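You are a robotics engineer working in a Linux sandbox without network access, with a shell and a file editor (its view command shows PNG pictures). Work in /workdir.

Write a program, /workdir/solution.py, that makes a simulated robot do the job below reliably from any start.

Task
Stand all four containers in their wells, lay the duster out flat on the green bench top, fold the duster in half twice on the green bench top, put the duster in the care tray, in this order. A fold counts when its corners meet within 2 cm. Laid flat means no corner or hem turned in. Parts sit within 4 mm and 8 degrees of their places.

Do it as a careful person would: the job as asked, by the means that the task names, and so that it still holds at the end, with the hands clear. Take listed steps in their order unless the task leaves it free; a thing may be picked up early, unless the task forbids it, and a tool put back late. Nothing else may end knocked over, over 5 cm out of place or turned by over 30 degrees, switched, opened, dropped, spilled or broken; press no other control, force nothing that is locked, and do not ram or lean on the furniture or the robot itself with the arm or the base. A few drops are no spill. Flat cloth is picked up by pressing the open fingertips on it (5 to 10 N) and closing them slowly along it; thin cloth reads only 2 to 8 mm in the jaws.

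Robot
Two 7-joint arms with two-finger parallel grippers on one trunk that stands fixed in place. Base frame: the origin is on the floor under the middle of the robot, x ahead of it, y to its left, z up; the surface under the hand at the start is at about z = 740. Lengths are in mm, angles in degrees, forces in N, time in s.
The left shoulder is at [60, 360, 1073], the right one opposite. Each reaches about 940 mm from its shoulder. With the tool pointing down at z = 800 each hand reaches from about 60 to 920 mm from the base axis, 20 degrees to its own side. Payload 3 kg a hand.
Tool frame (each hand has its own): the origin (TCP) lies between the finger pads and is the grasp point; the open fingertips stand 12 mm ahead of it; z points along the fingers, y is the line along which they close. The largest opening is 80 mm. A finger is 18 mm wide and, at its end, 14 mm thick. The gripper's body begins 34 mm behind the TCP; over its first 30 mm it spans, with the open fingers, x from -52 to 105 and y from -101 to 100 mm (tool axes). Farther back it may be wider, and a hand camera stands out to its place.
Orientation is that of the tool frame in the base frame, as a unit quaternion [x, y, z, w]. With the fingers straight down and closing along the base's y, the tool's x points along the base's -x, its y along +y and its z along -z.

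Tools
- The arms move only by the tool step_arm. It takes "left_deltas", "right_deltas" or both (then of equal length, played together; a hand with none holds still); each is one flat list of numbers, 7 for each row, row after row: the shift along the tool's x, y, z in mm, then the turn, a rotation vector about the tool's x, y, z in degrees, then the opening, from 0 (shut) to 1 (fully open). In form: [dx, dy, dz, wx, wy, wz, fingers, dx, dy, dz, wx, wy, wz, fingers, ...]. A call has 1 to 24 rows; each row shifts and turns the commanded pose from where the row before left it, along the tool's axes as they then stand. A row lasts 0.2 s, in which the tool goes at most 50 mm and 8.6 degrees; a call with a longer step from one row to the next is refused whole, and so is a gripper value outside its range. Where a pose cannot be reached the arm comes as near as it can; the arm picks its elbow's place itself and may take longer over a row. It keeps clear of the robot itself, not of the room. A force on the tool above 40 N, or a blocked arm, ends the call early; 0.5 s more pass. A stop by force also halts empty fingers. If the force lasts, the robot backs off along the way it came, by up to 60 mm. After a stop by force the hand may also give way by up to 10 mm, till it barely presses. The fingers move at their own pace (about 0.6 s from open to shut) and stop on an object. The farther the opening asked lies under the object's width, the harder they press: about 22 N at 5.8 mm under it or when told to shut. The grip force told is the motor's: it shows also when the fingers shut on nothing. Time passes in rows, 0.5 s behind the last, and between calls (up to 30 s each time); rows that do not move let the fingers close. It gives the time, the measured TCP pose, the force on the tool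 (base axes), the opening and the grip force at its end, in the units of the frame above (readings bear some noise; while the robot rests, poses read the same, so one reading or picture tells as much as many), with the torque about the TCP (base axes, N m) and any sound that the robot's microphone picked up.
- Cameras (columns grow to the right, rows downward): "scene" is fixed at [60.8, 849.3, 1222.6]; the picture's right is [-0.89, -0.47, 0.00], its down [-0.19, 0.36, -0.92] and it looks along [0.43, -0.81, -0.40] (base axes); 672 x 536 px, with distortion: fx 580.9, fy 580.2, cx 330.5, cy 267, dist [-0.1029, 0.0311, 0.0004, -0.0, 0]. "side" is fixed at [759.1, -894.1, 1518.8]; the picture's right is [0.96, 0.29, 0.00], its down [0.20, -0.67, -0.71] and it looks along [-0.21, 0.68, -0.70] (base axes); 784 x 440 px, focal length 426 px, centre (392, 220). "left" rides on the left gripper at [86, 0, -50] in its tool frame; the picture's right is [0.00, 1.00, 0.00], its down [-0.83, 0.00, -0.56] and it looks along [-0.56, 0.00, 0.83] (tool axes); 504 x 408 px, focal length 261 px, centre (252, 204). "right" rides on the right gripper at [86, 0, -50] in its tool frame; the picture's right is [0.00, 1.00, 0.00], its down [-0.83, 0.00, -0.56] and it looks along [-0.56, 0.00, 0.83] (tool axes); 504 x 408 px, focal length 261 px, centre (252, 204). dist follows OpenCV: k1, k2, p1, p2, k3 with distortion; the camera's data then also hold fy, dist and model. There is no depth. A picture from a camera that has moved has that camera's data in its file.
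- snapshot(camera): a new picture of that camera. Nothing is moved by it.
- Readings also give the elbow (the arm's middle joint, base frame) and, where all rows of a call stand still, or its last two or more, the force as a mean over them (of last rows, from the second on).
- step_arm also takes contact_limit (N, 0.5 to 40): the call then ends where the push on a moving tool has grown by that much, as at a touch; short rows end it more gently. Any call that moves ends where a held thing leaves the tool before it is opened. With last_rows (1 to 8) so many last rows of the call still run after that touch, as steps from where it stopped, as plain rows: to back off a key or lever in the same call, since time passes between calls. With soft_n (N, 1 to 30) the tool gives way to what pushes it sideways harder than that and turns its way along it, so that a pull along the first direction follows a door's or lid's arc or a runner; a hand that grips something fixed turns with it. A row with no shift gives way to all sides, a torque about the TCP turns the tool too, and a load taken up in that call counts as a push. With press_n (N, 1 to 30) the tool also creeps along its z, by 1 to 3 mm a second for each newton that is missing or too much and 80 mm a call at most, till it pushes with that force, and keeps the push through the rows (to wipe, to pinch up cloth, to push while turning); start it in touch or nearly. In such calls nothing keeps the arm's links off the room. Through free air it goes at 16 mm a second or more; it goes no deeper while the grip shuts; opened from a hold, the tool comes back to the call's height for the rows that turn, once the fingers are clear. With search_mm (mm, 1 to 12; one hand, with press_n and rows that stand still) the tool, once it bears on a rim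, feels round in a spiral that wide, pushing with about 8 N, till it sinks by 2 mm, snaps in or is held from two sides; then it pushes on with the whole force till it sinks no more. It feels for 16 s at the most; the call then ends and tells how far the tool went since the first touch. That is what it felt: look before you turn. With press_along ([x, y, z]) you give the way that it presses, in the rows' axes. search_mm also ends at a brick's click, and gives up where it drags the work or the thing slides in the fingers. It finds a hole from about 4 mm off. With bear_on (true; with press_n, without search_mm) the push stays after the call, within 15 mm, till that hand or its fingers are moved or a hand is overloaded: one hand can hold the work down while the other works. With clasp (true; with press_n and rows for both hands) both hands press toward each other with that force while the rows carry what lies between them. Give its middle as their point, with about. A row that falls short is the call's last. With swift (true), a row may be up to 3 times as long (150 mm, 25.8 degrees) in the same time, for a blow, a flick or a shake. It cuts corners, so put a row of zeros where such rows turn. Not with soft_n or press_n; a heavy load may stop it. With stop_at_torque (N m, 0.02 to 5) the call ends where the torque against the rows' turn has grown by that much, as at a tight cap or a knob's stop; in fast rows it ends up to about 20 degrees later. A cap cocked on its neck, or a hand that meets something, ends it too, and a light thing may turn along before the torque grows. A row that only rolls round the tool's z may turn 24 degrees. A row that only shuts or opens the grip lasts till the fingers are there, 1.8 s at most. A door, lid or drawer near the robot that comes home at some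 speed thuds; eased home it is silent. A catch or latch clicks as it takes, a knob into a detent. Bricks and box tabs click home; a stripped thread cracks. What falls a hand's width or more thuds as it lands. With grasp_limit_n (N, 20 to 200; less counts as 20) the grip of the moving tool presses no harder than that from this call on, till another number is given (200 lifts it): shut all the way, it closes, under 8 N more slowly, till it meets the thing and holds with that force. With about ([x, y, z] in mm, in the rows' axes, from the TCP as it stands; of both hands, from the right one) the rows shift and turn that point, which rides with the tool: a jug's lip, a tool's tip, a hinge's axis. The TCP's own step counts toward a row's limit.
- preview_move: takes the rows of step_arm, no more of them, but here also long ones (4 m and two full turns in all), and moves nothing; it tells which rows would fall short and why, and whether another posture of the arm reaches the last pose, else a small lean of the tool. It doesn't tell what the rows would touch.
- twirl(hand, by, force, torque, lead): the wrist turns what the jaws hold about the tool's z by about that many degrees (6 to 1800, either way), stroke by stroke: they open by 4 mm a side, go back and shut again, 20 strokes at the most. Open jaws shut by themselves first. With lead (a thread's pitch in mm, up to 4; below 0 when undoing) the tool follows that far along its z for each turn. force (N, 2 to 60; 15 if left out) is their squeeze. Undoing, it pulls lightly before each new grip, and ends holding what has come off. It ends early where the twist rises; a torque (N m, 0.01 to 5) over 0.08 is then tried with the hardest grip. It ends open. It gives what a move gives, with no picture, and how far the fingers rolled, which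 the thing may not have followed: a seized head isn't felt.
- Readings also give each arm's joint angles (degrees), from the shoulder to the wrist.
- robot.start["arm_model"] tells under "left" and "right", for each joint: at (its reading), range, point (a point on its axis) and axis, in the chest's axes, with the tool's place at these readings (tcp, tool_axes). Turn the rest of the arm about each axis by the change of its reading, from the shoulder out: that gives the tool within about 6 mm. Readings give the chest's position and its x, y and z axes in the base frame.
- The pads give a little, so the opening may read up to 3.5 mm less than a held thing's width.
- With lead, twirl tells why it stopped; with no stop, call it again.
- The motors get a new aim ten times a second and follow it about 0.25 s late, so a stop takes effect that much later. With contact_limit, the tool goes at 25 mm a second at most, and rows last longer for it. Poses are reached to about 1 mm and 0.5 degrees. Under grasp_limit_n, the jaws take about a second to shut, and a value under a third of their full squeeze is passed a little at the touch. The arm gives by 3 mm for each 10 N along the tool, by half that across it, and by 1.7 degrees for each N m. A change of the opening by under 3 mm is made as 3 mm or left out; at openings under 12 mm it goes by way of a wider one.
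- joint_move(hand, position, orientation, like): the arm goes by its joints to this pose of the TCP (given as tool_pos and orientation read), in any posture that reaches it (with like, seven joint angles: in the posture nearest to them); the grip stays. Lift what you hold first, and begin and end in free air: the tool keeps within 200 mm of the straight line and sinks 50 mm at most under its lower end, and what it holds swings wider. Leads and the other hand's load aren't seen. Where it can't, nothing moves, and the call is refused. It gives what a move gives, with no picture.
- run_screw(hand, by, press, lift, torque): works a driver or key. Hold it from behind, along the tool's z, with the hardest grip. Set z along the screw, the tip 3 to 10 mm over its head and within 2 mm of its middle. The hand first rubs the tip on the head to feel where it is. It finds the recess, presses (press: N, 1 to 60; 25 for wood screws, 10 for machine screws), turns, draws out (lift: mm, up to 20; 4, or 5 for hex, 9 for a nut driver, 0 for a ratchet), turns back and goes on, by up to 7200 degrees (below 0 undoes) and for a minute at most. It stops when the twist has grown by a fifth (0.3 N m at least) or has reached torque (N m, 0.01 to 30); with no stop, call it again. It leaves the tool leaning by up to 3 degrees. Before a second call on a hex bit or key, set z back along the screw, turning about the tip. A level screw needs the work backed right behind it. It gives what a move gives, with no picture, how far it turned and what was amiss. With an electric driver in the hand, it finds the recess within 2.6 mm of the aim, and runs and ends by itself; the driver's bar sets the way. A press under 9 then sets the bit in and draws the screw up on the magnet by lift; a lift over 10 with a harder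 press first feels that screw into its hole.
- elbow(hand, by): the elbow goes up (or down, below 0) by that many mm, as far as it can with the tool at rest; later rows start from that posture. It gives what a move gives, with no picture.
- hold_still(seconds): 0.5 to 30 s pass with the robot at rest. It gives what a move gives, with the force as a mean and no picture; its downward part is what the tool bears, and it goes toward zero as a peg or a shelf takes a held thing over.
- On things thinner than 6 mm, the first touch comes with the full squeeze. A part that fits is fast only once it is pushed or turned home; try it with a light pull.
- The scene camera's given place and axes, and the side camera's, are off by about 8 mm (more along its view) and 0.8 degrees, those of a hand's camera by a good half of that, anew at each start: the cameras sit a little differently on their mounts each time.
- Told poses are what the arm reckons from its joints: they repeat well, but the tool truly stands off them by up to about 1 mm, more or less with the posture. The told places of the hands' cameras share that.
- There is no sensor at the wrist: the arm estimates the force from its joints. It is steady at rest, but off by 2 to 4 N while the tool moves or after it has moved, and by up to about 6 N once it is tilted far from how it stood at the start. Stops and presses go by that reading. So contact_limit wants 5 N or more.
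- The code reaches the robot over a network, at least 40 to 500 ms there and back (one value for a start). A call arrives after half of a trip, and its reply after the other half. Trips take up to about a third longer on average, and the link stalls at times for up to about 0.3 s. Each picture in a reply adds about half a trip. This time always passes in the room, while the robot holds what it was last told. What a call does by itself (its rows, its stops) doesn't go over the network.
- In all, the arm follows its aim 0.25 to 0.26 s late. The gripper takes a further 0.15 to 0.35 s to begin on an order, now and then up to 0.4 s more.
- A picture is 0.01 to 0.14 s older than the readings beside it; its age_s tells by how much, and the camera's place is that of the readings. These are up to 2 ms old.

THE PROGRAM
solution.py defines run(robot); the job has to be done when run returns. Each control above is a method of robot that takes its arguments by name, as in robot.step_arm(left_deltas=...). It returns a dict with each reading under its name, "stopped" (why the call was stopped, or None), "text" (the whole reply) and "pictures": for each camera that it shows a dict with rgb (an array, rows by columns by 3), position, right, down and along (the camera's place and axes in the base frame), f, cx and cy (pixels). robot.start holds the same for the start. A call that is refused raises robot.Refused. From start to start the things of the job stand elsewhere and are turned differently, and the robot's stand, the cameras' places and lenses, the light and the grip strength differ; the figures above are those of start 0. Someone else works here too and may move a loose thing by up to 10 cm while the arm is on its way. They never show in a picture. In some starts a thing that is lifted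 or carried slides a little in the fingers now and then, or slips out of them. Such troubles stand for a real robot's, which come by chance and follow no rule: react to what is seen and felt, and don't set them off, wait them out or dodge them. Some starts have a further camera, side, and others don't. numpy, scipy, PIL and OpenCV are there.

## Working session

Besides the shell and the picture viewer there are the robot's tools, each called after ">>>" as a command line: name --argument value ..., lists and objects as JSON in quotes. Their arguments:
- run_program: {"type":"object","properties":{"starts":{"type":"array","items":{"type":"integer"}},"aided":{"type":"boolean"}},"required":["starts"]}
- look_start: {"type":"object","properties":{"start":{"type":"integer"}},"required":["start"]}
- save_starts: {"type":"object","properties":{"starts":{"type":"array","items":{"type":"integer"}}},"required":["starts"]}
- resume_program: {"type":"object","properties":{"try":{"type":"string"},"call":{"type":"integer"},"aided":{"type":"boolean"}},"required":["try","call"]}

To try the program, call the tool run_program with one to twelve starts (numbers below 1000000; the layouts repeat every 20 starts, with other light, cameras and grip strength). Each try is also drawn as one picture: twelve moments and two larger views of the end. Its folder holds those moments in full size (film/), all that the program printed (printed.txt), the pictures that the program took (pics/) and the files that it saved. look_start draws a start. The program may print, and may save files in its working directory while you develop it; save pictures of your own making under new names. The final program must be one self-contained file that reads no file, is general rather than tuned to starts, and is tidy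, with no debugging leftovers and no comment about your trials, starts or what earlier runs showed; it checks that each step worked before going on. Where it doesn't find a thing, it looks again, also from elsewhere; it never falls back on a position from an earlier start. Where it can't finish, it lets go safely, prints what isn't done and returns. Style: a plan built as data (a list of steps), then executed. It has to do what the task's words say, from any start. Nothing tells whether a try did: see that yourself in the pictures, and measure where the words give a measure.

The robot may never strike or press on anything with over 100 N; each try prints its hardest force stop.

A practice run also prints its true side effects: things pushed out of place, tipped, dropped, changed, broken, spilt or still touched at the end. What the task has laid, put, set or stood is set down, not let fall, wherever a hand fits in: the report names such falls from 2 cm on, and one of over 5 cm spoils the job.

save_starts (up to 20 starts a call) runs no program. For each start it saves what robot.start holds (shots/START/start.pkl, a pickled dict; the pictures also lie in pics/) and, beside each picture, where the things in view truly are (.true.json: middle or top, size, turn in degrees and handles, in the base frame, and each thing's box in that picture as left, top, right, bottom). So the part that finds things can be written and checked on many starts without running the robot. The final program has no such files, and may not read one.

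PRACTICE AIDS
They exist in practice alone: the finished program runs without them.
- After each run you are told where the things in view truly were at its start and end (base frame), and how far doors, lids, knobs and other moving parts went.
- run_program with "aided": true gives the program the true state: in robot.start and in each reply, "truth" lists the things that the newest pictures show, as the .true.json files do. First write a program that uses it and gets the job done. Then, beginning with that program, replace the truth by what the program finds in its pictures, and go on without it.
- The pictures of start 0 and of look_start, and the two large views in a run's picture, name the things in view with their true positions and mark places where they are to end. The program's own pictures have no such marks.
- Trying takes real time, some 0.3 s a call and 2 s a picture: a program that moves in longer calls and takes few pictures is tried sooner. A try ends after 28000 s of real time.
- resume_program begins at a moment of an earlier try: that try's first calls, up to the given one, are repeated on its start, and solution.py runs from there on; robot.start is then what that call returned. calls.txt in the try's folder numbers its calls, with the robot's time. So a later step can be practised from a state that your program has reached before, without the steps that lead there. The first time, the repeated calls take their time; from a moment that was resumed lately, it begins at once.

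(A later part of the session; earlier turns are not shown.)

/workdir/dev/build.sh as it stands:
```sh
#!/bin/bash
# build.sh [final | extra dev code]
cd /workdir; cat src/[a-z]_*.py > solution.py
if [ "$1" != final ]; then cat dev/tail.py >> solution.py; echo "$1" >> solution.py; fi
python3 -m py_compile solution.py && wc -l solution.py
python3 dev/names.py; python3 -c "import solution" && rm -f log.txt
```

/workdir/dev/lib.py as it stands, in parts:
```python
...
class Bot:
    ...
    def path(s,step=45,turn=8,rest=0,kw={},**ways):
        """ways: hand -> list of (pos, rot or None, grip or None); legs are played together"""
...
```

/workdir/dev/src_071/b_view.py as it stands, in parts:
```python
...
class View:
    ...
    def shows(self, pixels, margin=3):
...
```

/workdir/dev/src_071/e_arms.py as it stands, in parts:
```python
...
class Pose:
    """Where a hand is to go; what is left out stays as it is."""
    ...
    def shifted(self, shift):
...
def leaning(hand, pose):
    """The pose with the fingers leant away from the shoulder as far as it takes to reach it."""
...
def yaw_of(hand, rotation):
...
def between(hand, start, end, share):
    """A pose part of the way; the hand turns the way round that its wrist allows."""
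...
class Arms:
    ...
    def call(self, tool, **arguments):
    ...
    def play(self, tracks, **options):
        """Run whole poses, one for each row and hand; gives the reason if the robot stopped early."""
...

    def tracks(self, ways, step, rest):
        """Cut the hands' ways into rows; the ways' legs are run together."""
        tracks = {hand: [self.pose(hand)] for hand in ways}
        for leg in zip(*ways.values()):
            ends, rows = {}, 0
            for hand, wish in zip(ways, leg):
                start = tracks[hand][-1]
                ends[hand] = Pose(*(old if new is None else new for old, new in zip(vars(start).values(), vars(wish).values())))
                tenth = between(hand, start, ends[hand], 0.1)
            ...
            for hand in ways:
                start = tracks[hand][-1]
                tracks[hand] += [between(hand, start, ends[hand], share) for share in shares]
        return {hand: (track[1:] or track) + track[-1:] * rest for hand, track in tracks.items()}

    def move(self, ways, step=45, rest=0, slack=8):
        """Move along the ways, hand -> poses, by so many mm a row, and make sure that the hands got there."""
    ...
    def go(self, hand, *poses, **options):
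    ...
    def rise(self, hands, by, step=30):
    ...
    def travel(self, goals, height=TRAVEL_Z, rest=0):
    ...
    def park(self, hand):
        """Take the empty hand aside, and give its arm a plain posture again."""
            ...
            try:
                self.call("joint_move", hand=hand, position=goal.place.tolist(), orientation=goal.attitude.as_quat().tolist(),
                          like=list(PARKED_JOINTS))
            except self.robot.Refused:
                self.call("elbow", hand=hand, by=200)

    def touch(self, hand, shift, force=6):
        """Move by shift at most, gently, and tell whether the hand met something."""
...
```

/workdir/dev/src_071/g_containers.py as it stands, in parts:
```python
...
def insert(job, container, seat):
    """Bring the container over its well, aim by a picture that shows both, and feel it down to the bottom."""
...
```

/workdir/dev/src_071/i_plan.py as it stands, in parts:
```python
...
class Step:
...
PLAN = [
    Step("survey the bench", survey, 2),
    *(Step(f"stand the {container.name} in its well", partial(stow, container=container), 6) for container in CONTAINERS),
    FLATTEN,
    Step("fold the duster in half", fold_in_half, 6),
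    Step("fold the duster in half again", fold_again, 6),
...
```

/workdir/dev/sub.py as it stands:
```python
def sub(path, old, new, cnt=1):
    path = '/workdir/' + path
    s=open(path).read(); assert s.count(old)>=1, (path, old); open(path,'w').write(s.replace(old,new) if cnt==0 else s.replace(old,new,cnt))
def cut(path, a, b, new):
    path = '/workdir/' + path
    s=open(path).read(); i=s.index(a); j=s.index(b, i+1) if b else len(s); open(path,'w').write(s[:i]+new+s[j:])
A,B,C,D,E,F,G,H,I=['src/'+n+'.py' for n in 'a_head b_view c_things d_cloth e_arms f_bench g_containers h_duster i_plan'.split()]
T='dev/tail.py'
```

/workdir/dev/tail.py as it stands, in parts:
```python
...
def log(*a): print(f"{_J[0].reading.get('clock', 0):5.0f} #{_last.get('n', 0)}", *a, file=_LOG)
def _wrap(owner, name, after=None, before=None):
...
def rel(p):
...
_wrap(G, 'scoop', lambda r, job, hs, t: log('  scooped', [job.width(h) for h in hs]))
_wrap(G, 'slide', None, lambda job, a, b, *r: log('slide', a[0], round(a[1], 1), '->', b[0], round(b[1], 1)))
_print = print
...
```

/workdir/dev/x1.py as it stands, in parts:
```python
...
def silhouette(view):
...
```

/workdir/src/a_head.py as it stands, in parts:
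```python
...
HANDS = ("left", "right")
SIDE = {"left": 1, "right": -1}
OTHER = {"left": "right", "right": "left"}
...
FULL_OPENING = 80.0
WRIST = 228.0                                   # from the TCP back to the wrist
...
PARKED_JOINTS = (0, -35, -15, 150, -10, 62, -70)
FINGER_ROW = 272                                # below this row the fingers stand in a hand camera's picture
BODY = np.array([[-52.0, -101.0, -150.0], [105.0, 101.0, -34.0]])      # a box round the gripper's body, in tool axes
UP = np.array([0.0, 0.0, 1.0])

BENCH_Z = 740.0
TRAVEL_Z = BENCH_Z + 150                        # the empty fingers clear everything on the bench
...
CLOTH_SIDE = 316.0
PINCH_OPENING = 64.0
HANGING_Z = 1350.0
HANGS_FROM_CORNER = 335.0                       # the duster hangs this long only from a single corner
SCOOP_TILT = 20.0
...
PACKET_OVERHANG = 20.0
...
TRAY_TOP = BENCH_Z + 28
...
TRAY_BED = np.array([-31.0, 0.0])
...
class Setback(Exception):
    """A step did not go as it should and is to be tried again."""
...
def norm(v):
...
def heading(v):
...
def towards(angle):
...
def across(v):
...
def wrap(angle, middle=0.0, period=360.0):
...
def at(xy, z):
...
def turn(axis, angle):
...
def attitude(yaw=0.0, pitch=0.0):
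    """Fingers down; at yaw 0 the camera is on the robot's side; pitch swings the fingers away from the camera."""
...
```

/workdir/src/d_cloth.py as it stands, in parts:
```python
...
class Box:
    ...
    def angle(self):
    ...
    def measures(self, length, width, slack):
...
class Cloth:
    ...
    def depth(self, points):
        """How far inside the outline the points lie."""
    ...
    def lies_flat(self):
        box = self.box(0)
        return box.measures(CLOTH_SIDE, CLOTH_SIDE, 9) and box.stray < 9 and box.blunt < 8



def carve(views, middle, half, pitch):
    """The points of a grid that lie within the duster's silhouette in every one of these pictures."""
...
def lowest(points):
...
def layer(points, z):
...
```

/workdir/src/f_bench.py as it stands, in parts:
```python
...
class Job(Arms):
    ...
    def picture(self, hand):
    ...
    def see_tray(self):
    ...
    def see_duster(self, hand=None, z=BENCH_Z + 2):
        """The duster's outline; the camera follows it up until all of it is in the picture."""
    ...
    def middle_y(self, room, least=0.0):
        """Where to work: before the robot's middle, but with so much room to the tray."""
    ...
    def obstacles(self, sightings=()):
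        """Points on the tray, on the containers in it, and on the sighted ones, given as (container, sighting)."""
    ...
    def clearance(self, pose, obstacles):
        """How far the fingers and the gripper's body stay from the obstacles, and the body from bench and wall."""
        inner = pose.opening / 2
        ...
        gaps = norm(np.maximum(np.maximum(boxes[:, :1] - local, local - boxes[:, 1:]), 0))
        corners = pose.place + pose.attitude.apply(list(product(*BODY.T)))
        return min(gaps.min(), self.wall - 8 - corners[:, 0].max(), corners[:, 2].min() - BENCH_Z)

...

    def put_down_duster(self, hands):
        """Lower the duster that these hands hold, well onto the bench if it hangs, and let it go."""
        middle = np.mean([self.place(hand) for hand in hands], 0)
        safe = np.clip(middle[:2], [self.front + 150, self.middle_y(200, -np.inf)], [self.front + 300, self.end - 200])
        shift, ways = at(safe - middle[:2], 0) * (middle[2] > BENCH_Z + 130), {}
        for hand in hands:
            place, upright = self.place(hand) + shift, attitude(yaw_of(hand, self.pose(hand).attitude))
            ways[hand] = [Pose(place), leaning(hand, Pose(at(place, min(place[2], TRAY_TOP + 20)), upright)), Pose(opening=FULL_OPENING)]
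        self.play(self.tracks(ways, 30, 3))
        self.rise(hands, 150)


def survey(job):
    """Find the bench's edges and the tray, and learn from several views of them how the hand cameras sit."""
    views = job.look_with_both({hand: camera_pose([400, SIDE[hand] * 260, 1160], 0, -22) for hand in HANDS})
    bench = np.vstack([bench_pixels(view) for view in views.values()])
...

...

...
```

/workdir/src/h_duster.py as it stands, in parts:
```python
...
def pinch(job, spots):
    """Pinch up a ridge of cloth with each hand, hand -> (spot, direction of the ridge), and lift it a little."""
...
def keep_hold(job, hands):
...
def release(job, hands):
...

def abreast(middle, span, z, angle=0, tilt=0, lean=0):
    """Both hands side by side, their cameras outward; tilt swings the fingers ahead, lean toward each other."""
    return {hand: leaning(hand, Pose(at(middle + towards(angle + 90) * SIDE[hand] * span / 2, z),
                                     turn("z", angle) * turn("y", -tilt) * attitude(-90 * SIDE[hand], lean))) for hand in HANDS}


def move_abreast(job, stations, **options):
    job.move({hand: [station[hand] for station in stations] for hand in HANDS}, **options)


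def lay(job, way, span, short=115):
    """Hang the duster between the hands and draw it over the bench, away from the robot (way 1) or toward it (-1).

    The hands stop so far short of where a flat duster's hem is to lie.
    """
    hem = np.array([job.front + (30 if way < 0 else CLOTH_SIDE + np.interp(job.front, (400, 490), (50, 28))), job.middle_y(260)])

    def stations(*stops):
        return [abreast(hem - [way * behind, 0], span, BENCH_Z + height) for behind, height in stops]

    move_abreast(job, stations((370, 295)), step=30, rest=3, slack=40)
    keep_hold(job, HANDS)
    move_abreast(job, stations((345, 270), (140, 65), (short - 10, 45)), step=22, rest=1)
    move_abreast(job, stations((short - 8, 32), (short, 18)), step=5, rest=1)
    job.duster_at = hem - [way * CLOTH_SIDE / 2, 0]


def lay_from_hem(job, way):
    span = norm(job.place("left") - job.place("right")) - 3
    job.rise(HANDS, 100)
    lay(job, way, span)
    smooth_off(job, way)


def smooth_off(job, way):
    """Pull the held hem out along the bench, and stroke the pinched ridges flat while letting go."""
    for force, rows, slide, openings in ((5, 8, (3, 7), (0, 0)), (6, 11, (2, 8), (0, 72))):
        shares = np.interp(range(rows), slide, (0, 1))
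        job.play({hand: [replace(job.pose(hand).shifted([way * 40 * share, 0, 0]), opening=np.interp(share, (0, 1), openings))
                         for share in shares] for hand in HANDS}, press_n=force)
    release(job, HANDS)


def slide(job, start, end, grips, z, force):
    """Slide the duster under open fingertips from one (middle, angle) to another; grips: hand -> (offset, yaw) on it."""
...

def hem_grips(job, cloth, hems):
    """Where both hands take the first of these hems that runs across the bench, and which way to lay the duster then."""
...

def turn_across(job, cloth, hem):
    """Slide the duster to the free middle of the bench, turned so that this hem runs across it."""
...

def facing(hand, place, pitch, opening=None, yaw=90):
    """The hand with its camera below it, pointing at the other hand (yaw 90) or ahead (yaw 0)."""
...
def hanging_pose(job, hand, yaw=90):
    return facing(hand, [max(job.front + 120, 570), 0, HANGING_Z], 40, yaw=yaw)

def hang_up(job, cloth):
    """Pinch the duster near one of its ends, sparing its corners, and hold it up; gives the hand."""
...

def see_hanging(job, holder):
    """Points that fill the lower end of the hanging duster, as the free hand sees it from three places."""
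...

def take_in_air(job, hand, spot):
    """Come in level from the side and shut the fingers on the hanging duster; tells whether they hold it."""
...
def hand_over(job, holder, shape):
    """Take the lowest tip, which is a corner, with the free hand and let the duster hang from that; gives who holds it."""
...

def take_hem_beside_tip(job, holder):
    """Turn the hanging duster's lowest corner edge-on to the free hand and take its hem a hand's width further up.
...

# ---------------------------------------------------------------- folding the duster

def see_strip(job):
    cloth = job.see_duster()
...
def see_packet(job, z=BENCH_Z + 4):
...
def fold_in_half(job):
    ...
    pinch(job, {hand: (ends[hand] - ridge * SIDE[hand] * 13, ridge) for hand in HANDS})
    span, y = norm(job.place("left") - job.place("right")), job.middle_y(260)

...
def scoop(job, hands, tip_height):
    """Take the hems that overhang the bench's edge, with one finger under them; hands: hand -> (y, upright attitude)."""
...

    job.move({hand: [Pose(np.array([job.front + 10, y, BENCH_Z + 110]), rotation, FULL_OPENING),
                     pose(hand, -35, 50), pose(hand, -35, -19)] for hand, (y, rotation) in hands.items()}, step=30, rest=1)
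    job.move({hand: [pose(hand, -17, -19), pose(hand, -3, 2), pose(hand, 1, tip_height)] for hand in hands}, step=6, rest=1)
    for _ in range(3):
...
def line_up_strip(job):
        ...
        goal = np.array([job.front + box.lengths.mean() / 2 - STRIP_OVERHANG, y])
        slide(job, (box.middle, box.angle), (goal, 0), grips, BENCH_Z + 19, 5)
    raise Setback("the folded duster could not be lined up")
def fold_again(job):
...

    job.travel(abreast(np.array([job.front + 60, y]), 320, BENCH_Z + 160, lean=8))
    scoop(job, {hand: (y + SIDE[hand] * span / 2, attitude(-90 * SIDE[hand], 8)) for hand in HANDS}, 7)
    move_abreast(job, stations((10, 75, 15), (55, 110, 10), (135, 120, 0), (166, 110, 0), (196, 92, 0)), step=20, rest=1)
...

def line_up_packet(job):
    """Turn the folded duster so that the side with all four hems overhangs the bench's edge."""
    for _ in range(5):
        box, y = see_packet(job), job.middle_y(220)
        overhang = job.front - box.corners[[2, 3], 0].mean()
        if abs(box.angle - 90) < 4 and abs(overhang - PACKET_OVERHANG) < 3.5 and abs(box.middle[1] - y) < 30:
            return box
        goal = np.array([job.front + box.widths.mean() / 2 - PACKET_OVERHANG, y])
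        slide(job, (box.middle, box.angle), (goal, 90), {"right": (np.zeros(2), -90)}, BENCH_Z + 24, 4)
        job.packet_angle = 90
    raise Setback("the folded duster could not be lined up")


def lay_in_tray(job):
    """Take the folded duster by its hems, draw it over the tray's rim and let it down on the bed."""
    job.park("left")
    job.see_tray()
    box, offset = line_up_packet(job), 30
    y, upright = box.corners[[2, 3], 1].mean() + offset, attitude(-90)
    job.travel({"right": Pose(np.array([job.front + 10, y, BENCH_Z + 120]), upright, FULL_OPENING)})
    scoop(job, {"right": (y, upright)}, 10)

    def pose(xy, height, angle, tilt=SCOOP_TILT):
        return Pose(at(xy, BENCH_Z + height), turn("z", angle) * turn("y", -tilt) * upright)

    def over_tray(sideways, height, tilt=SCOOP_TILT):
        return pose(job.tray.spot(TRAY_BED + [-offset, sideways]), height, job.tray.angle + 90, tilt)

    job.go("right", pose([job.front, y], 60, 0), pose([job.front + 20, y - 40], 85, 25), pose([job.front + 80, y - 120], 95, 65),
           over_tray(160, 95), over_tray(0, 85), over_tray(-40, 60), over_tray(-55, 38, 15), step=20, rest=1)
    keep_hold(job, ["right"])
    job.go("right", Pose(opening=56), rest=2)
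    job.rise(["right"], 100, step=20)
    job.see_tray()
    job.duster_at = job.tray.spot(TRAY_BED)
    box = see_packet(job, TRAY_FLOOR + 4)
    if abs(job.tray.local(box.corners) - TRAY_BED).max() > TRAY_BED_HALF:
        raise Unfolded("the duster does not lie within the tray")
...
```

View /workdir/dev/v.png

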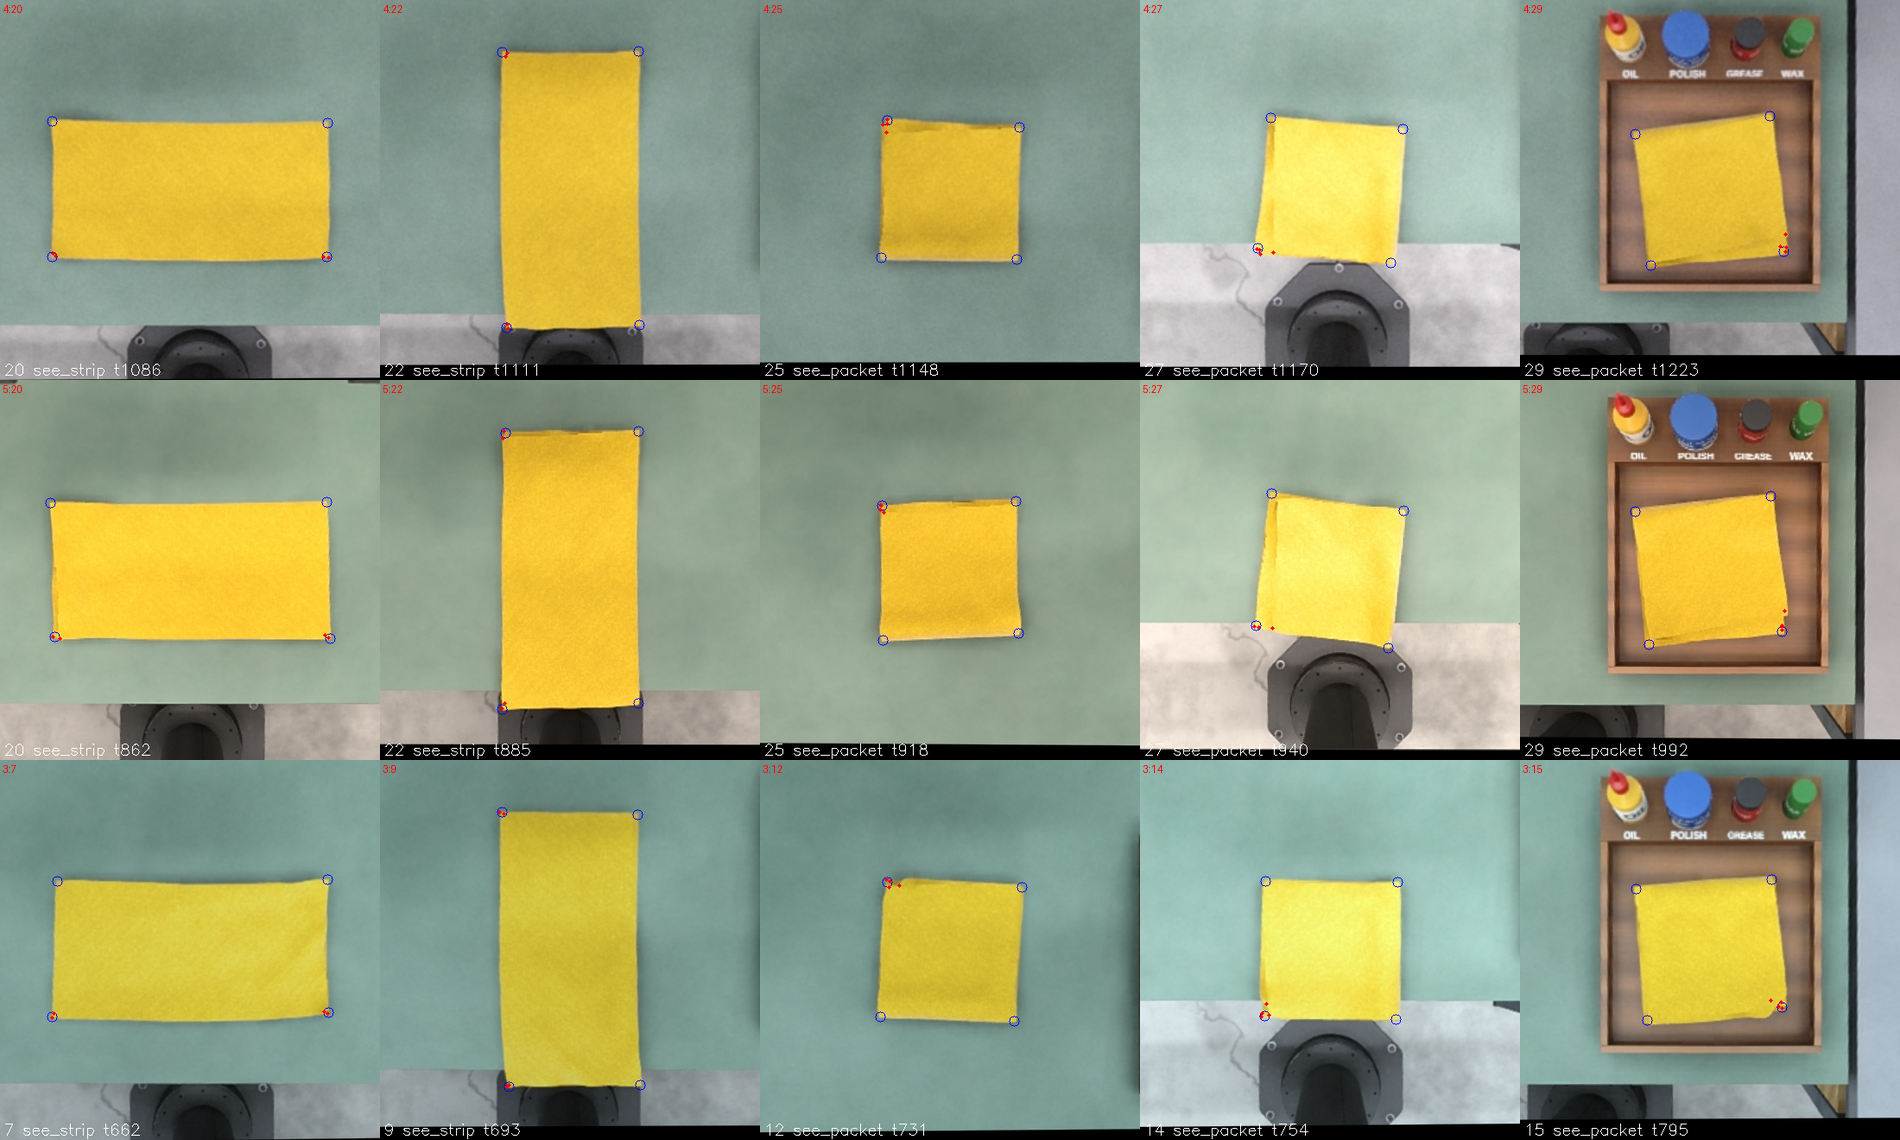

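```bash
cd /workdir; cp -r src dev/src_074; cd dev; cat > /tmp/e1.py <<'EOF'
import sys; sys.path.insert(0,'/workdir/dev')
from sub import *
sub(A,'''FINGER_ROW = 272 ''','''ELBOW_AHEAD_JOINTS = (-45, 32, 76, 153, -65, 30, 0)
FINGER_ROW = 272 ''')
sub(A,'''UP = np.array''','''HULL = np.array([*product(*BODY.T), *product((-60, 60), (-60, 60), [-WRIST - 50])])     # its corners, and the wrist's
UP = np.array''')
# wall guard
sub(E,'''    def tracks(self, ways, step, rest):''','''    def off_wall(self, pose):
        """The pose drawn back as far as it takes to clear the wall, and higher up what is mounted on it."""
        room = np.interp(pose.place[2], (TRAVEL_Z, TRAVEL_Z + 150), (4, 30))
        return pose.shifted([min(self.wall - room - pose.place[0] - pose.attitude.apply(HULL)[:, 0].max(), 0), 0, 0])

    def tracks(self, ways, step, rest):''')
sub(E,'''                tracks[hand] += [between(hand, start, ends[hand], share) for share in shares]''','''                tracks[hand] += [self.off_wall(between(hand, start, ends[hand], share)) for share in shares]''')
sub(E,'''            try:
                self.call("joint_move", hand=hand, position=goal.place.tolist(), orientation=goal.attitude.as_quat().tolist(),
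                          like=list(PARKED_JOINTS))
            except self.robot.Refused:
                self.call("elbow", hand=hand, by=200)
''','''            if not self.change_posture(hand, goal, PARKED_JOINTS):
                self.call("elbow", hand=hand, by=200)

    def change_posture(self, hand, goal, joints):
        """Go to the goal through free air, in the posture nearest to these joint angles; tells whether that can be done."""
        try:
            self.call("joint_move", hand=hand, position=goal.place.tolist(), orientation=goal.attitude.as_quat().tolist(), like=list(joints))
        except self.robot.Refused:
            return False
        return True
''')
sub(F,'''        corners = pose.place + pose.attitude.apply(list(product(*BODY.T)))''','''        corners = pose.place + pose.attitude.apply(HULL)''')
cut(F,'    def put_down_duster','\n\ndef survey','''    def put_down_duster(self, hands):
        """Lower the duster that these hands hold and let it go; if it hangs, draw it out well on the bench."""
        middle = np.mean([self.place(hand) for hand in hands], 0)
        landing = np.array([np.clip(middle[0], self.front + 170, self.front + 250), self.middle_y(170, -120)])
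        hangs, ways = middle[2] > BENCH_Z + 130, {}
        for hand in hands:
            place, upright = self.place(hand), attitude(yaw_of(hand, self.pose(hand).attitude))
            over = place + at(landing - middle[:2], 0) * hangs + [0, 130 * (len(hands) - 1) * hangs, 0]
            down = at(over + [0, 220 * (2 - len(hands)) * hangs, 0], min(place[2], TRAY_TOP + 20))
            ways[hand] = [Pose(at(over, min(place[2], 1130))), leaning(hand, Pose(down, upright)), Pose(opening=FULL_OPENING)]
        self.play(self.tracks(ways, 30, 3))
        self.rise(hands, 150)
''')
# abreast, lay
cut(H,'def abreast(','def smooth_off','''def abreast(middle, span, z, angle=0, tilt=0, lean=0):
    """Both hands side by side, their cameras outward; tilt swings the fingers ahead, lean toward each other."""
    return {hand: leaning(hand, Pose(at(middle + towards(angle + 90) * SIDE[hand] * span / 2, z),
                                     turn("z", angle) * turn("y", -tilt) * attitude(-90 * SIDE[hand], lean))) for hand in HANDS}


def move_abreast(job, stations, **options):
    job.move({hand: [station[hand] for station in stations] for hand in HANDS}, **options)


def draw(job, span, stops, **options):
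    """Carry the duster between the hands through stops (distance from the front edge, height over the bench).

    Close to the robot the fingers point back, which keeps the wrists away from the shoulders.
    """
    move_abreast(job, [abreast(np.array([job.front + inward, job.middle_y(260)]), span, BENCH_Z + height,
                               tilt=np.interp(job.front + inward, (200, 340), (-35, 0))) for inward, height in stops], **options)


def lay(job, way, span, short):
    """Hang the duster between the hands and draw it over the bench, away from the robot (way 1) or toward it (-1).

    Going away, it is drawn up over the front edge, which wipes out what is turned in.
    The hands stop so far short of where a flat duster's hem is to lie.
    """
    hem = 30 if way < 0 else CLOTH_SIDE + np.interp(job.front, (400, 490), (50, 28))
    first, second = ((hem + 370, 295), (hem + 345, 270)) if way < 0 else ((-35, 295), (-35, 225))
    draw(job, span, [first], step=30, rest=3, slack=40)
    keep_hold(job, HANDS)
    draw(job, span, [second, (hem - way * 140, 70), (hem - way * (short - 26), 42)], step=22, rest=1)
    draw(job, span, [(hem - way * (short - 24), 31), (hem - way * short, 18)], step=6, rest=1)
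    job.duster_at = np.array([job.front + hem - way * CLOTH_SIDE / 2, job.middle_y(260)])


def lay_from_hem(job, way):
    span = norm(job.place("left") - job.place("right")) - 3
    job.rise(HANDS, 100)
    lay(job, way, span, 125)
    smooth_off(job, way)


''')
sub(H,'''    for force, rows, slide, openings in ((5, 8, (3, 7), (0, 0)), (6, 11, (2, 8), (0, 72))):
        shares = np.interp(range(rows), slide, (0, 1))
        job.play({hand: [replace(job.pose(hand).shifted([way * 40 * share, 0, 0]), opening=np.interp(share, (0, 1), openings))''','''    for force, rows, moving, pull, openings in ((5, 9, (3, 8), 50, (0, 0)), (6, 11, (2, 8), 40, (0, 72))):
        shares = np.interp(range(rows), moving, (0, 1))
        job.play({hand: [replace(job.pose(hand).shifted([way * pull * share, 0, 0]), opening=np.interp(share, (0, 1), openings))''')
cut(H,'def slide(','def hem_grips','''def slide(job, course, grips, z, force):
    """Slide the duster under open fingertips along a course of (x, y, angle); grips: hand -> (offset, yaw) on it."""
    def pose(hand, station):
        offset, yaw = grips[hand]
        return Pose(at(station, z) + turn("z", station[2]).apply(at(offset, 0)), attitude(station[2] + yaw), PINCH_OPENING)

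    if min(job.clearance(pose(hand, station), job.obstacles()) for hand in grips for station in course[::4]) < 8:
        raise Setback("there is no room to slide the duster")
    job.travel({hand: leaning(hand, pose(hand, course[0]).shifted(UP * 90)) for hand in grips})
    job.move({hand: [pose(hand, course[0])] for hand in grips}, step=35, rest=1)
    job.play({hand: [pose(hand, station) for station in (*course[:1].repeat(7, 0), *course)] for hand in grips}, press_n=force)
    job.rise(grips, 90)
    job.duster_at = course[-1, :2]


def straight(start, start_angle, end, end_angle):
    return np.linspace([*start, start_angle], [*end, end_angle], 17)


''')
cut(H,'def turn_across','def facing','''def turn_duster(job, cloth, by):
    """Slide the duster to the free middle of the bench, and turn it by this angle."""
    side = towards(90 - by / 2)
    for radius in range(120, 90, -5):
        fingers = cloth.middle + np.array([radius * side * sign + across(side) * 34 * way for sign in (1, -1) for way in (1, -1)])
        if cloth.depth(fingers).min() > 4:
            break
    grips = {hand: (SIDE[hand] * side * radius, -by / 2 - SIDE[hand] * 90) for hand in HANDS}
    slide(job, straight(cloth.middle, 0, (job.front + 185, job.middle_y(260)), by), grips, BENCH_Z + 22, 5)


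''')
sub(H,'''[max(job.front + 120, 570), 0, HANGING_Z]''','''[min(max(job.front + 120, 570), job.wall - 240), 0, HANGING_Z]''')
cut(H,'def see_hanging','def take_in_air','''def silhouette(job, holder):
    """The hanging duster as the free hand's camera has it now, as points in the upright plane that faces that hand."""
    return carve([job.picture(OTHER[holder])], job.place(holder) - UP * 260, (150, 0, 230), 3)


def see_hanging(job, holder):
    """Points that fill the lower end of the hanging duster, as the free hand sees it from three places."""
    keep_hold(job, [holder])
    hand, top = OTHER[holder], job.place(holder)
    job.travel({hand: facing(hand, top + [-30, SIDE[hand] * 260, -290], 70, FULL_OPENING)}, rest=1)
    views = [job.picture(hand)]
    rough = lowest(carve(views, top - UP * 260, (150, 0, 230), 3))
    if rough[2] > top[2] - 130:
        raise Setback("the duster hangs in a lump")
    for way in (-1, 1):
        job.go(hand, facing(hand, rough + [110 * way, SIDE[hand] * 170, 85], 75, yaw=90 + 15 * way), rest=1)
        views.append(job.picture(hand))
    return carve(views, rough + UP * 20, (90, 120, 80), 2)


''')
cut(H,'def take_hem_beside_tip','# ---------------------------------------------------------------- folding','''def turn_edge_on(job, holder):
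    """Turn the hanging duster so that its lowest corner looks narrowest to the free hand."""
    hand, widths = OTHER[holder], {}
    job.travel({hand: facing(hand, job.place(holder) + [-30, SIDE[hand] * 260, -240], 60, FULL_OPENING)})
    for yaw in (70, 42, 14, -14, -42):
        job.go(holder, hanging_pose(job, holder, yaw), rest=4)
        points = silhouette(job, holder)
        widths[yaw] = np.ptp(layer(points, lowest(points)[2] + 50)[:, 0])
    job.go(holder, hanging_pose(job, holder, min(widths, key=widths.get)), rest=5)


def take_hem_beside_tip(job, holder):
    """Take a hem of the hanging duster a hand's width above its lowest corner.

    Gives how far apart the hands are to be for the duster to be taut between them.
    """
    hand = OTHER[holder]
    turn_edge_on(job, holder)
    for aside in (60, 45, 30):
        shape = see_hanging(job, holder)
        tip = lowest(shape)
        low, high = np.percentile(layer(shape, tip[2] + 75)[:, 0], (0, 100))
        leeway = max((high - low) / 2 - 30, 0)
        spot = np.array([np.clip(tip[0], (low + high) / 2 - leeway, (low + high) / 2 + leeway), tip[1] + SIDE[hand] * aside, tip[2] + 75])
        if take_in_air(job, hand, spot):
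            return np.hypot(CLOTH_SIDE, CLOTH_SIDE - norm(spot - tip)) - 36
    raise Setback("no hem of the hanging duster could be taken")


def spread_out(job, cloth):
    """Let the crumpled duster hang from a corner, take it by a hem as well, and lay it out so that a whole hem shows."""
    holder = hang_up(job, cloth)
    for tries in range(8):
        shape = see_hanging(job, holder)
        if tries and job.place(holder)[2] - lowest(shape)[2] > HANGS_FROM_CORNER:
            break
        holder = hand_over(job, holder, shape)
    span = take_hem_beside_tip(job, holder)
    move_abreast(job, [abreast(job.place(holder)[:2], span, 1150)], step=30, rest=2)
    lay(job, 1, span, 60)
    release(job, HANDS)


def polish(job, cloth, again):
    """Lay a duster that is nearly flat anew from its far hem; if that did not help, turn its worst corner to the front."""
    corners = cloth.box(0).corners
    worst = np.argmax([norm(cloth.outline - corner).min() for corner in corners])
    grips = hem_grips(job, cloth, [corners[1:3]])
    if again and worst in (1, 2):
        turn_duster(job, cloth, (-85, 85)[worst - 1])
    elif grips:
        pinch(job, grips[0])
        lay_from_hem(job, 1)
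    else:
        turn_duster(job, cloth, -cloth.box(0).angle)
    return bool(grips) and not (again and worst in (1, 2))


def flatten(job):
    """Lay the duster out from a hem until it is a full square; spread it out first wherever no hem shows."""
    best, idle, polished = 0, 0, False
    for _ in range(15):
        cloth = job.see_duster()
        if cloth.lies_flat():
            return
        share, hems = cloth.area / CLOTH_SIDE ** 2, cloth.hems()
        best, idle = max(best, share), 0 if share > best + 0.05 else idle + 1
        if share > 0.9 and idle < 9:
            polished = polish(job, cloth, polished)
        elif not hems or share < 0.5 or idle > (4 if share > 0.7 else 1):
            spread_out(job, cloth)
            best = 0
        elif grips := hem_grips(job, cloth, hems):
            pinch(job, grips[0])
            lay_from_hem(job, grips[1])
        else:
            askew = wrap(heading(hems[0][1] - hems[0][0]), 90, 180) - 90
            turn_duster(job, cloth, -np.sign(askew) * max(abs(askew) - 15, 0))
    raise Setback("the duster will not lie flat")


''')
cut(H,'    span, y = norm(job.place("left")','    see_strip(job)','''    span = norm(job.place("left") - job.place("right"))
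    job.rise(HANDS, BENCH_Z + 177 - job.place("left")[2])
    draw(job, span, [(-35, 177), (-35, 117)], step=30, rest=1)
    keep_hold(job, HANDS)
    draw(job, span, [(75, 107), (175, 38), (215, 22)], step=25, rest=1)
    job.move({hand: [Pose(opening=36)] for hand in HANDS}, rest=1)
    draw(job, span, [(227, 70)], step=15)
    job.duster_at = np.array([job.front + 140, job.middle_y(260)])
''')
sub(H,'''    job.move({hand: [Pose(np.array([job.front + 10, y, BENCH_Z + 110]), rotation, FULL_OPENING),
                     pose(hand, -35, 50), pose(hand, -35, -19)] for hand, (y, rotation) in hands.items()}, step=30, rest=1)
''','''    def above(hand, inward, aside, height, angle):
        y, rotation = hands[hand]
        return Pose(np.array([job.front + inward, y + SIDE[hand] * aside, BENCH_Z + height]), turn("y", -angle) * rotation, FULL_OPENING)

    job.travel({hand: above(hand, 60, 93, 160, 0) for hand in hands})
    for hand in hands:
        job.change_posture(hand, above(hand, 120, 33, 150, 10), ELBOW_AHEAD_JOINTS)
    job.move({hand: [above(hand, 55, 0, 110, 15), above(hand, 10, 0, 75, 20), pose(hand, -35, 50), pose(hand, -35, -19)]
              for hand in hands}, step=30, rest=1)
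''')
sub(H,'''slide(job, (box.middle, box.angle), (goal, 0), grips, BENCH_Z + 19, 5)''','''slide(job, straight(box.middle, box.angle, goal, 0), grips, BENCH_Z + 19, 5)''')
sub(H,'''    job.travel(abreast(np.array([job.front + 60, y]), 320, BENCH_Z + 160, lean=8))
    scoop''','''    scoop''')
cut(H,'def line_up_packet','    keep_hold(job, ["right"])','''def line_up_packet(job):
    """Turn the folded duster so that the side with all four hems overhangs the bench's edge.

    It is steered round a bend with its loose corners ahead, so that the top layer is drawn taut rather than pushed back.
    """
    for _ in range(5):
        box = see_packet(job)
        overhang = job.front - box.corners[[2, 3], 0].mean()
        if abs(box.angle - 90) < 5 and abs(overhang - PACKET_OVERHANG) < 3.5 and abs(box.middle[1] - job.middle_y(220, 90)) < 45:
            return box
        angles = np.linspace(box.angle, 90, 17)
        bend = box.middle + 70 * (towards(angles - 25).T - towards(box.angle - 25))
        goal = job.front + box.widths.mean() / 2 - PACKET_OVERHANG, job.middle_y(220, np.clip(bend[-1, 1], 70, 110))
        course = np.vstack([np.c_[bend, angles], straight(bend[-1], 90, goal, 90)[2::2]])
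        slide(job, course, {"right": (np.zeros(2), -90)}, BENCH_Z + 24, 4)
        job.packet_angle = 90
    raise Setback("the folded duster could not be lined up")


def lay_in_tray(job):
    """Take the folded duster by its hems, draw it over the tray's rim and let it down on the bed."""
    job.park("left")
    job.see_tray()
    box, offset = line_up_packet(job), 30
    y, upright = box.corners[[2, 3], 1].mean() + offset, attitude(90)
    scoop(job, {"right": (y, upright)}, 10)

    def pose(xy, height, angle, tilt=SCOOP_TILT):
        return Pose(at(xy, BENCH_Z + height), turn("z", angle) * turn("y", -tilt) * upright)

    def over_tray(sideways, height, tilt=SCOOP_TILT):
        return pose(job.tray.spot(TRAY_BED + [-offset, sideways]), height, job.tray.angle + 90, tilt)

    job.go("right", pose([job.front, y], 60, 0), pose([job.front + 25, y - 40], 85, 25), pose([job.front + 85, y - 115], 95, 60),
           pose([job.front + 130, y - 190], 95, 85), over_tray(160, 95), over_tray(0, 85), over_tray(-40, 60), over_tray(-55, 38, 15),
           step=20, rest=1)
''')
sub(D,"box.measures(CLOTH_SIDE, CLOTH_SIDE, 9) and box.stray < 9","box.measures(CLOTH_SIDE - 2, CLOTH_SIDE - 2, 10) and box.stray < 9")
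sub(T,"_wrap(G, 'slide', None, lambda job, a, b, *r: log('slide', a[0], round(a[1], 1), '->', b[0], round(b[1], 1)))","""_wrap(G, 'slide', None, lambda job, c, *r: log('slide', c[0], '->', c[-1]))
_wrap(G, 'silhouette', lambda r, job, h: log('  sil yaw %.0f' % yaw_of(h, job.pose(h).attitude), [int(np.ptp(layer(r, lowest(r)[2] + k)[:, 0])) for k in (30, 50, 75)], rel(job.place(h))))""")
EOF
python3 /tmp/e1.py; cd /workdir
cat > dev/x_dry.py <<'EOF'
LIMIT=600; MAXSB=2
def _dry(job):
    def st(tag):
        log(tag, *[f"{h[0]} {job.place(h).round()} q {np.round(job.reading[h + '_joint angles']).astype(int)} el {np.round(job.reading[h + '_elbow'])}" for h in HANDS])
    def tr(tag, f):
        try: f(); st('OK ' + tag)
        except (Setback, job.robot.Refused) as e: st('FAIL ' + tag + ' ' + str(e)[:100])
    def home():
        job.rise(HANDS, 60)
        for h in HANDS: job.park(h)
    G['keep_hold'] = lambda *a: None
    home()
    for y in (90, 150):
        upright, offset = attitude(90), 30
        tr('scoop', lambda: scoop(job, {"right": (y, upright)}, 10))
        def pose(xy, height, angle, tilt=SCOOP_TILT): return Pose(at(xy, BENCH_Z + height), turn("z", angle) * turn("y", -tilt) * upright)
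        def over_tray(sideways, height, tilt=SCOOP_TILT): return pose(job.tray.spot(TRAY_BED + [-offset, sideways]), height, job.tray.angle + 90, tilt)
        for k, p in enumerate([pose([job.front, y], 60, 0), pose([job.front + 25, y - 40], 115, 25), pose([job.front + 85, y - 115], 125, 60), pose([job.front + 130, y - 190], 125, 85), over_tray(160, 125), over_tray(0, 85), over_tray(-55, 48, 15)]):
            tr(f'c{k}', lambda: job.go('right', p, step=20, rest=1))
        job.go('right', Pose(opening=80)); job.rise(['right'], 100)
        home()
    tr('lay0', lambda: job.travel(abreast(np.array([job.front + 200, 30]), 285, BENCH_Z + 200)))
    tr('lay1', lambda: draw(job, 285, [(-35, 295)], step=30, rest=1))
    tr('lay2', lambda: draw(job, 285, [(-35, 225), (200, 130)], step=30, rest=1))
    tr('lay3', lambda: draw(job, 350, [(-35, 295)], step=30, rest=1))
    tr('lay4', lambda: draw(job, 350, [(-35, 225), (200, 130)], step=30, rest=1))
    home()
PLAN[1:] = [Step('dry', _dry, 1)]
EOF
dev/build.sh "$(cat dev/x_dry.py)"
```

```text
1872 solution.py
```

>>> run_program --starts '[11,12,3,10]'

```text
start 11: the program ran to its end; ended at 151 s after 73 calls; force stops 0; side effects: none; picture: runs/077_start11/film.png
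truly, at the start (base frame, mm): light oil bottle middle [458.0, 221.0, 790.0], turned 30.0 degrees; metal polish pot middle [669.0, 98.0, 766.0], turned 154.0 degrees; grease tub middle [362.0, 103.0, 770.0], turned 163.0 degrees; wax stick middle [516.0, 335.0, 771.0], turned 111.0 degrees; duster middle [474.0, -82.0, 761.0], its own corners [[478.0, -98.0, 741.0], [426.0, 14.0, 745.0], [416.0, -124.0, 751.0], [545.0, -225.0, 741.0]], 27% lying open; green bench top top [510.0, -85.0, 740.0], turned 90.0 degrees; care tray top [404.0, -400.0, 748.0], turned 90.0 degrees; light switch rocker middle [784.0, 200.0, 1193.0], turned to 7.0 degrees (shut -7.0, open 7.0); care tray middle [435.0, -400.0, 754.0], turned -90.0 degrees
truly, at the end (base frame, mm): light oil bottle middle [458.0, 221.0, 790.0], turned 30.0 degrees; metal polish pot middle [669.0, 98.0, 766.0], turned 154.0 degrees; grease tub middle [362.0, 103.0, 770.0], turned 163.0 degrees; wax stick middle [516.0, 335.0, 771.0], turned 111.0 degrees; duster middle [474.0, -82.0, 761.0], its own corners [[478.0, -98.0, 741.0], [426.0, 14.0, 745.0], [416.0, -124.0, 751.0], [545.0, -225.0, 741.0]], 27% lying open; green bench top top [510.0, -85.0, 740.0], turned 90.0 degrees; care tray top [404.0, -400.0, 748.0], turned 90.0 degrees; care tray middle [435.0, -400.0, 754.0], turned -90.0 degrees
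truly, parts that move: light switch rocker turns from -7 (shut) to 7 (open) degrees: 7 at the start, 7 to 7 on the way, 7 at the end
last done: dry; setbacks 0; end 151s real 85s cpu 4

start 12: the program ran to its end; ended at 141 s after 72 calls; force stops 0; side effects: none; picture: runs/077_start12/film.png
truly, at the start (base frame, mm): light oil bottle middle [565.0, 244.0, 790.0], turned -10.0 degrees; metal polish pot middle [367.0, 199.0, 766.0], turned 90.0 degrees; grease tub middle [504.0, 181.0, 770.0], turned -98.0 degrees; wax stick middle [670.0, 98.0, 771.0], turned 121.0 degrees; duster middle [566.0, -58.0, 760.0], its own corners [[560.0, -44.0, 741.0], [535.0, 53.0, 762.0], [498.0, -75.0, 753.0], [533.0, -200.0, 741.0]], 26% lying open; green bench top top [560.0, -85.0, 740.0], turned 90.0 degrees; care tray top [454.0, -400.0, 748.0], turned 90.0 degrees; light switch rocker middle [833.0, 200.0, 1193.0], turned to 7.0 degrees (shut -7.0, open 7.0); care tray middle [485.0, -400.0, 754.0], turned -90.0 degrees
truly, at the end (base frame, mm): light oil bottle middle [565.0, 244.0, 790.0], turned -10.0 degrees; metal polish pot middle [367.0, 199.0, 766.0], turned 90.0 degrees; grease tub middle [504.0, 181.0, 770.0], turned -98.0 degrees; wax stick middle [670.0, 98.0, 771.0], turned 121.0 degrees; duster middle [566.0, -58.0, 760.0], its own corners [[560.0, -44.0, 741.0], [535.0, 53.0, 762.0], [498.0, -75.0, 753.0], [533.0, -200.0, 741.0]], 26% lying open; green bench top top [560.0, -85.0, 740.0], turned 90.0 degrees; care tray top [454.0, -400.0, 748.0], turned 90.0 degrees; care tray middle [485.0, -400.0, 754.0], turned -90.0 degrees
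truly, parts that move: light switch rocker turns from -7 (shut) to 7 (open) degrees: 7 at the start, 7 to 7 on the way, 7 at the end
last done: dry; setbacks 0; end 141s real 83s cpu 4

start 3: the program ran to its end; ended at 164 s after 72 calls; force stops 0; side effects: none; picture: runs/077_start3/film.png
truly, at the start (base frame, mm): light oil bottle middle [431.0, 213.0, 790.0], turned 125.0 degrees; metal polish pot middle [565.0, 245.0, 766.0], turned 54.0 degrees; grease tub middle [511.0, 173.0, 770.0], turned 51.0 degrees; wax stick middle [492.0, 292.0, 771.0], turned 92.0 degrees; duster middle [537.0, -42.0, 763.0], its own corners [[534.0, -47.0, 741.0], [532.0, 65.0, 741.0], [566.0, -43.0, 794.0], [541.0, -186.0, 741.0]], 20% lying open; green bench top top [610.0, -35.0, 740.0], turned 90.0 degrees; care tray top [504.0, -350.0, 748.0], turned 90.0 degrees; light switch rocker middle [884.0, 250.0, 1193.0], turned to 7.0 degrees (shut -7.0, open 7.0); care tray middle [535.0, -350.0, 754.0], turned -90.0 degrees
truly, at the end (base frame, mm): light oil bottle middle [431.0, 213.0, 790.0], turned 125.0 degrees; metal polish pot middle [565.0, 245.0, 766.0], turned 54.0 degrees; grease tub middle [511.0, 173.0, 770.0], turned 51.0 degrees; wax stick middle [492.0, 292.0, 771.0], turned 92.0 degrees; duster middle [537.0, -42.0, 763.0], its own corners [[534.0, -47.0, 741.0], [532.0, 65.0, 741.0], [566.0, -43.0, 794.0], [541.0, -186.0, 741.0]], 20% lying open; green bench top top [610.0, -35.0, 740.0], turned 90.0 degrees; care tray top [504.0, -350.0, 748.0], turned 90.0 degrees; care tray middle [535.0, -350.0, 754.0], turned -90.0 degrees
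truly, parts that move: light switch rocker turns from -7 (shut) to 7 (open) degrees: 7 at the start, 7 to 7 on the way, 7 at the end; door lever turns from 0 (shut) to 40 (open) degrees: -0 at the start, -0 to -0 on the way, -0 at the end
last done: dry; setbacks 0; end 164s real 87s cpu 4

start 10: the program ran to its end; ended at 138 s after 72 calls; force stops 0; side effects: none; picture: runs/077_start10/film.png
truly, at the start (base frame, mm): light oil bottle middle [566.0, 318.0, 790.0], turned 95.0 degrees; metal polish pot middle [846.0, 338.0, 766.0], turned 124.0 degrees; grease tub middle [640.0, 208.0, 770.0], turned -62.0 degrees; wax stick middle [588.0, 207.0, 771.0], turned 99.0 degrees; duster middle [719.0, -20.0, 766.0], its own corners [[724.0, -31.0, 741.0], [698.0, 58.0, 741.0], [686.0, 34.0, 830.0], [701.0, -147.0, 741.0]], 22% lying open; care tray top [654.0, -350.0, 748.0], turned 90.0 degrees; care tray middle [685.0, -350.0, 754.0], turned -90.0 degrees
truly, at the end (base frame, mm): light oil bottle middle [566.0, 318.0, 790.0], turned 95.0 degrees; metal polish pot middle [846.0, 338.0, 766.0], turned 124.0 degrees; grease tub middle [640.0, 208.0, 770.0], turned -62.0 degrees; wax stick middle [588.0, 207.0, 771.0], turned 99.0 degrees; duster middle [719.0, -20.0, 766.0], its own corners [[724.0, -31.0, 741.0], [698.0, 58.0, 741.0], [686.0, 34.0, 830.0], [701.0, -147.0, 741.0]], 22% lying open; care tray top [654.0, -350.0, 748.0], turned 90.0 degrees
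truly, parts that move: light switch rocker turns from -7 (shut) to 7 (open) degrees: 7 at the start, 7 to 7 on the way, 7 at the end
last done: dry; setbacks 0; end 138s real 80s cpu 4
```

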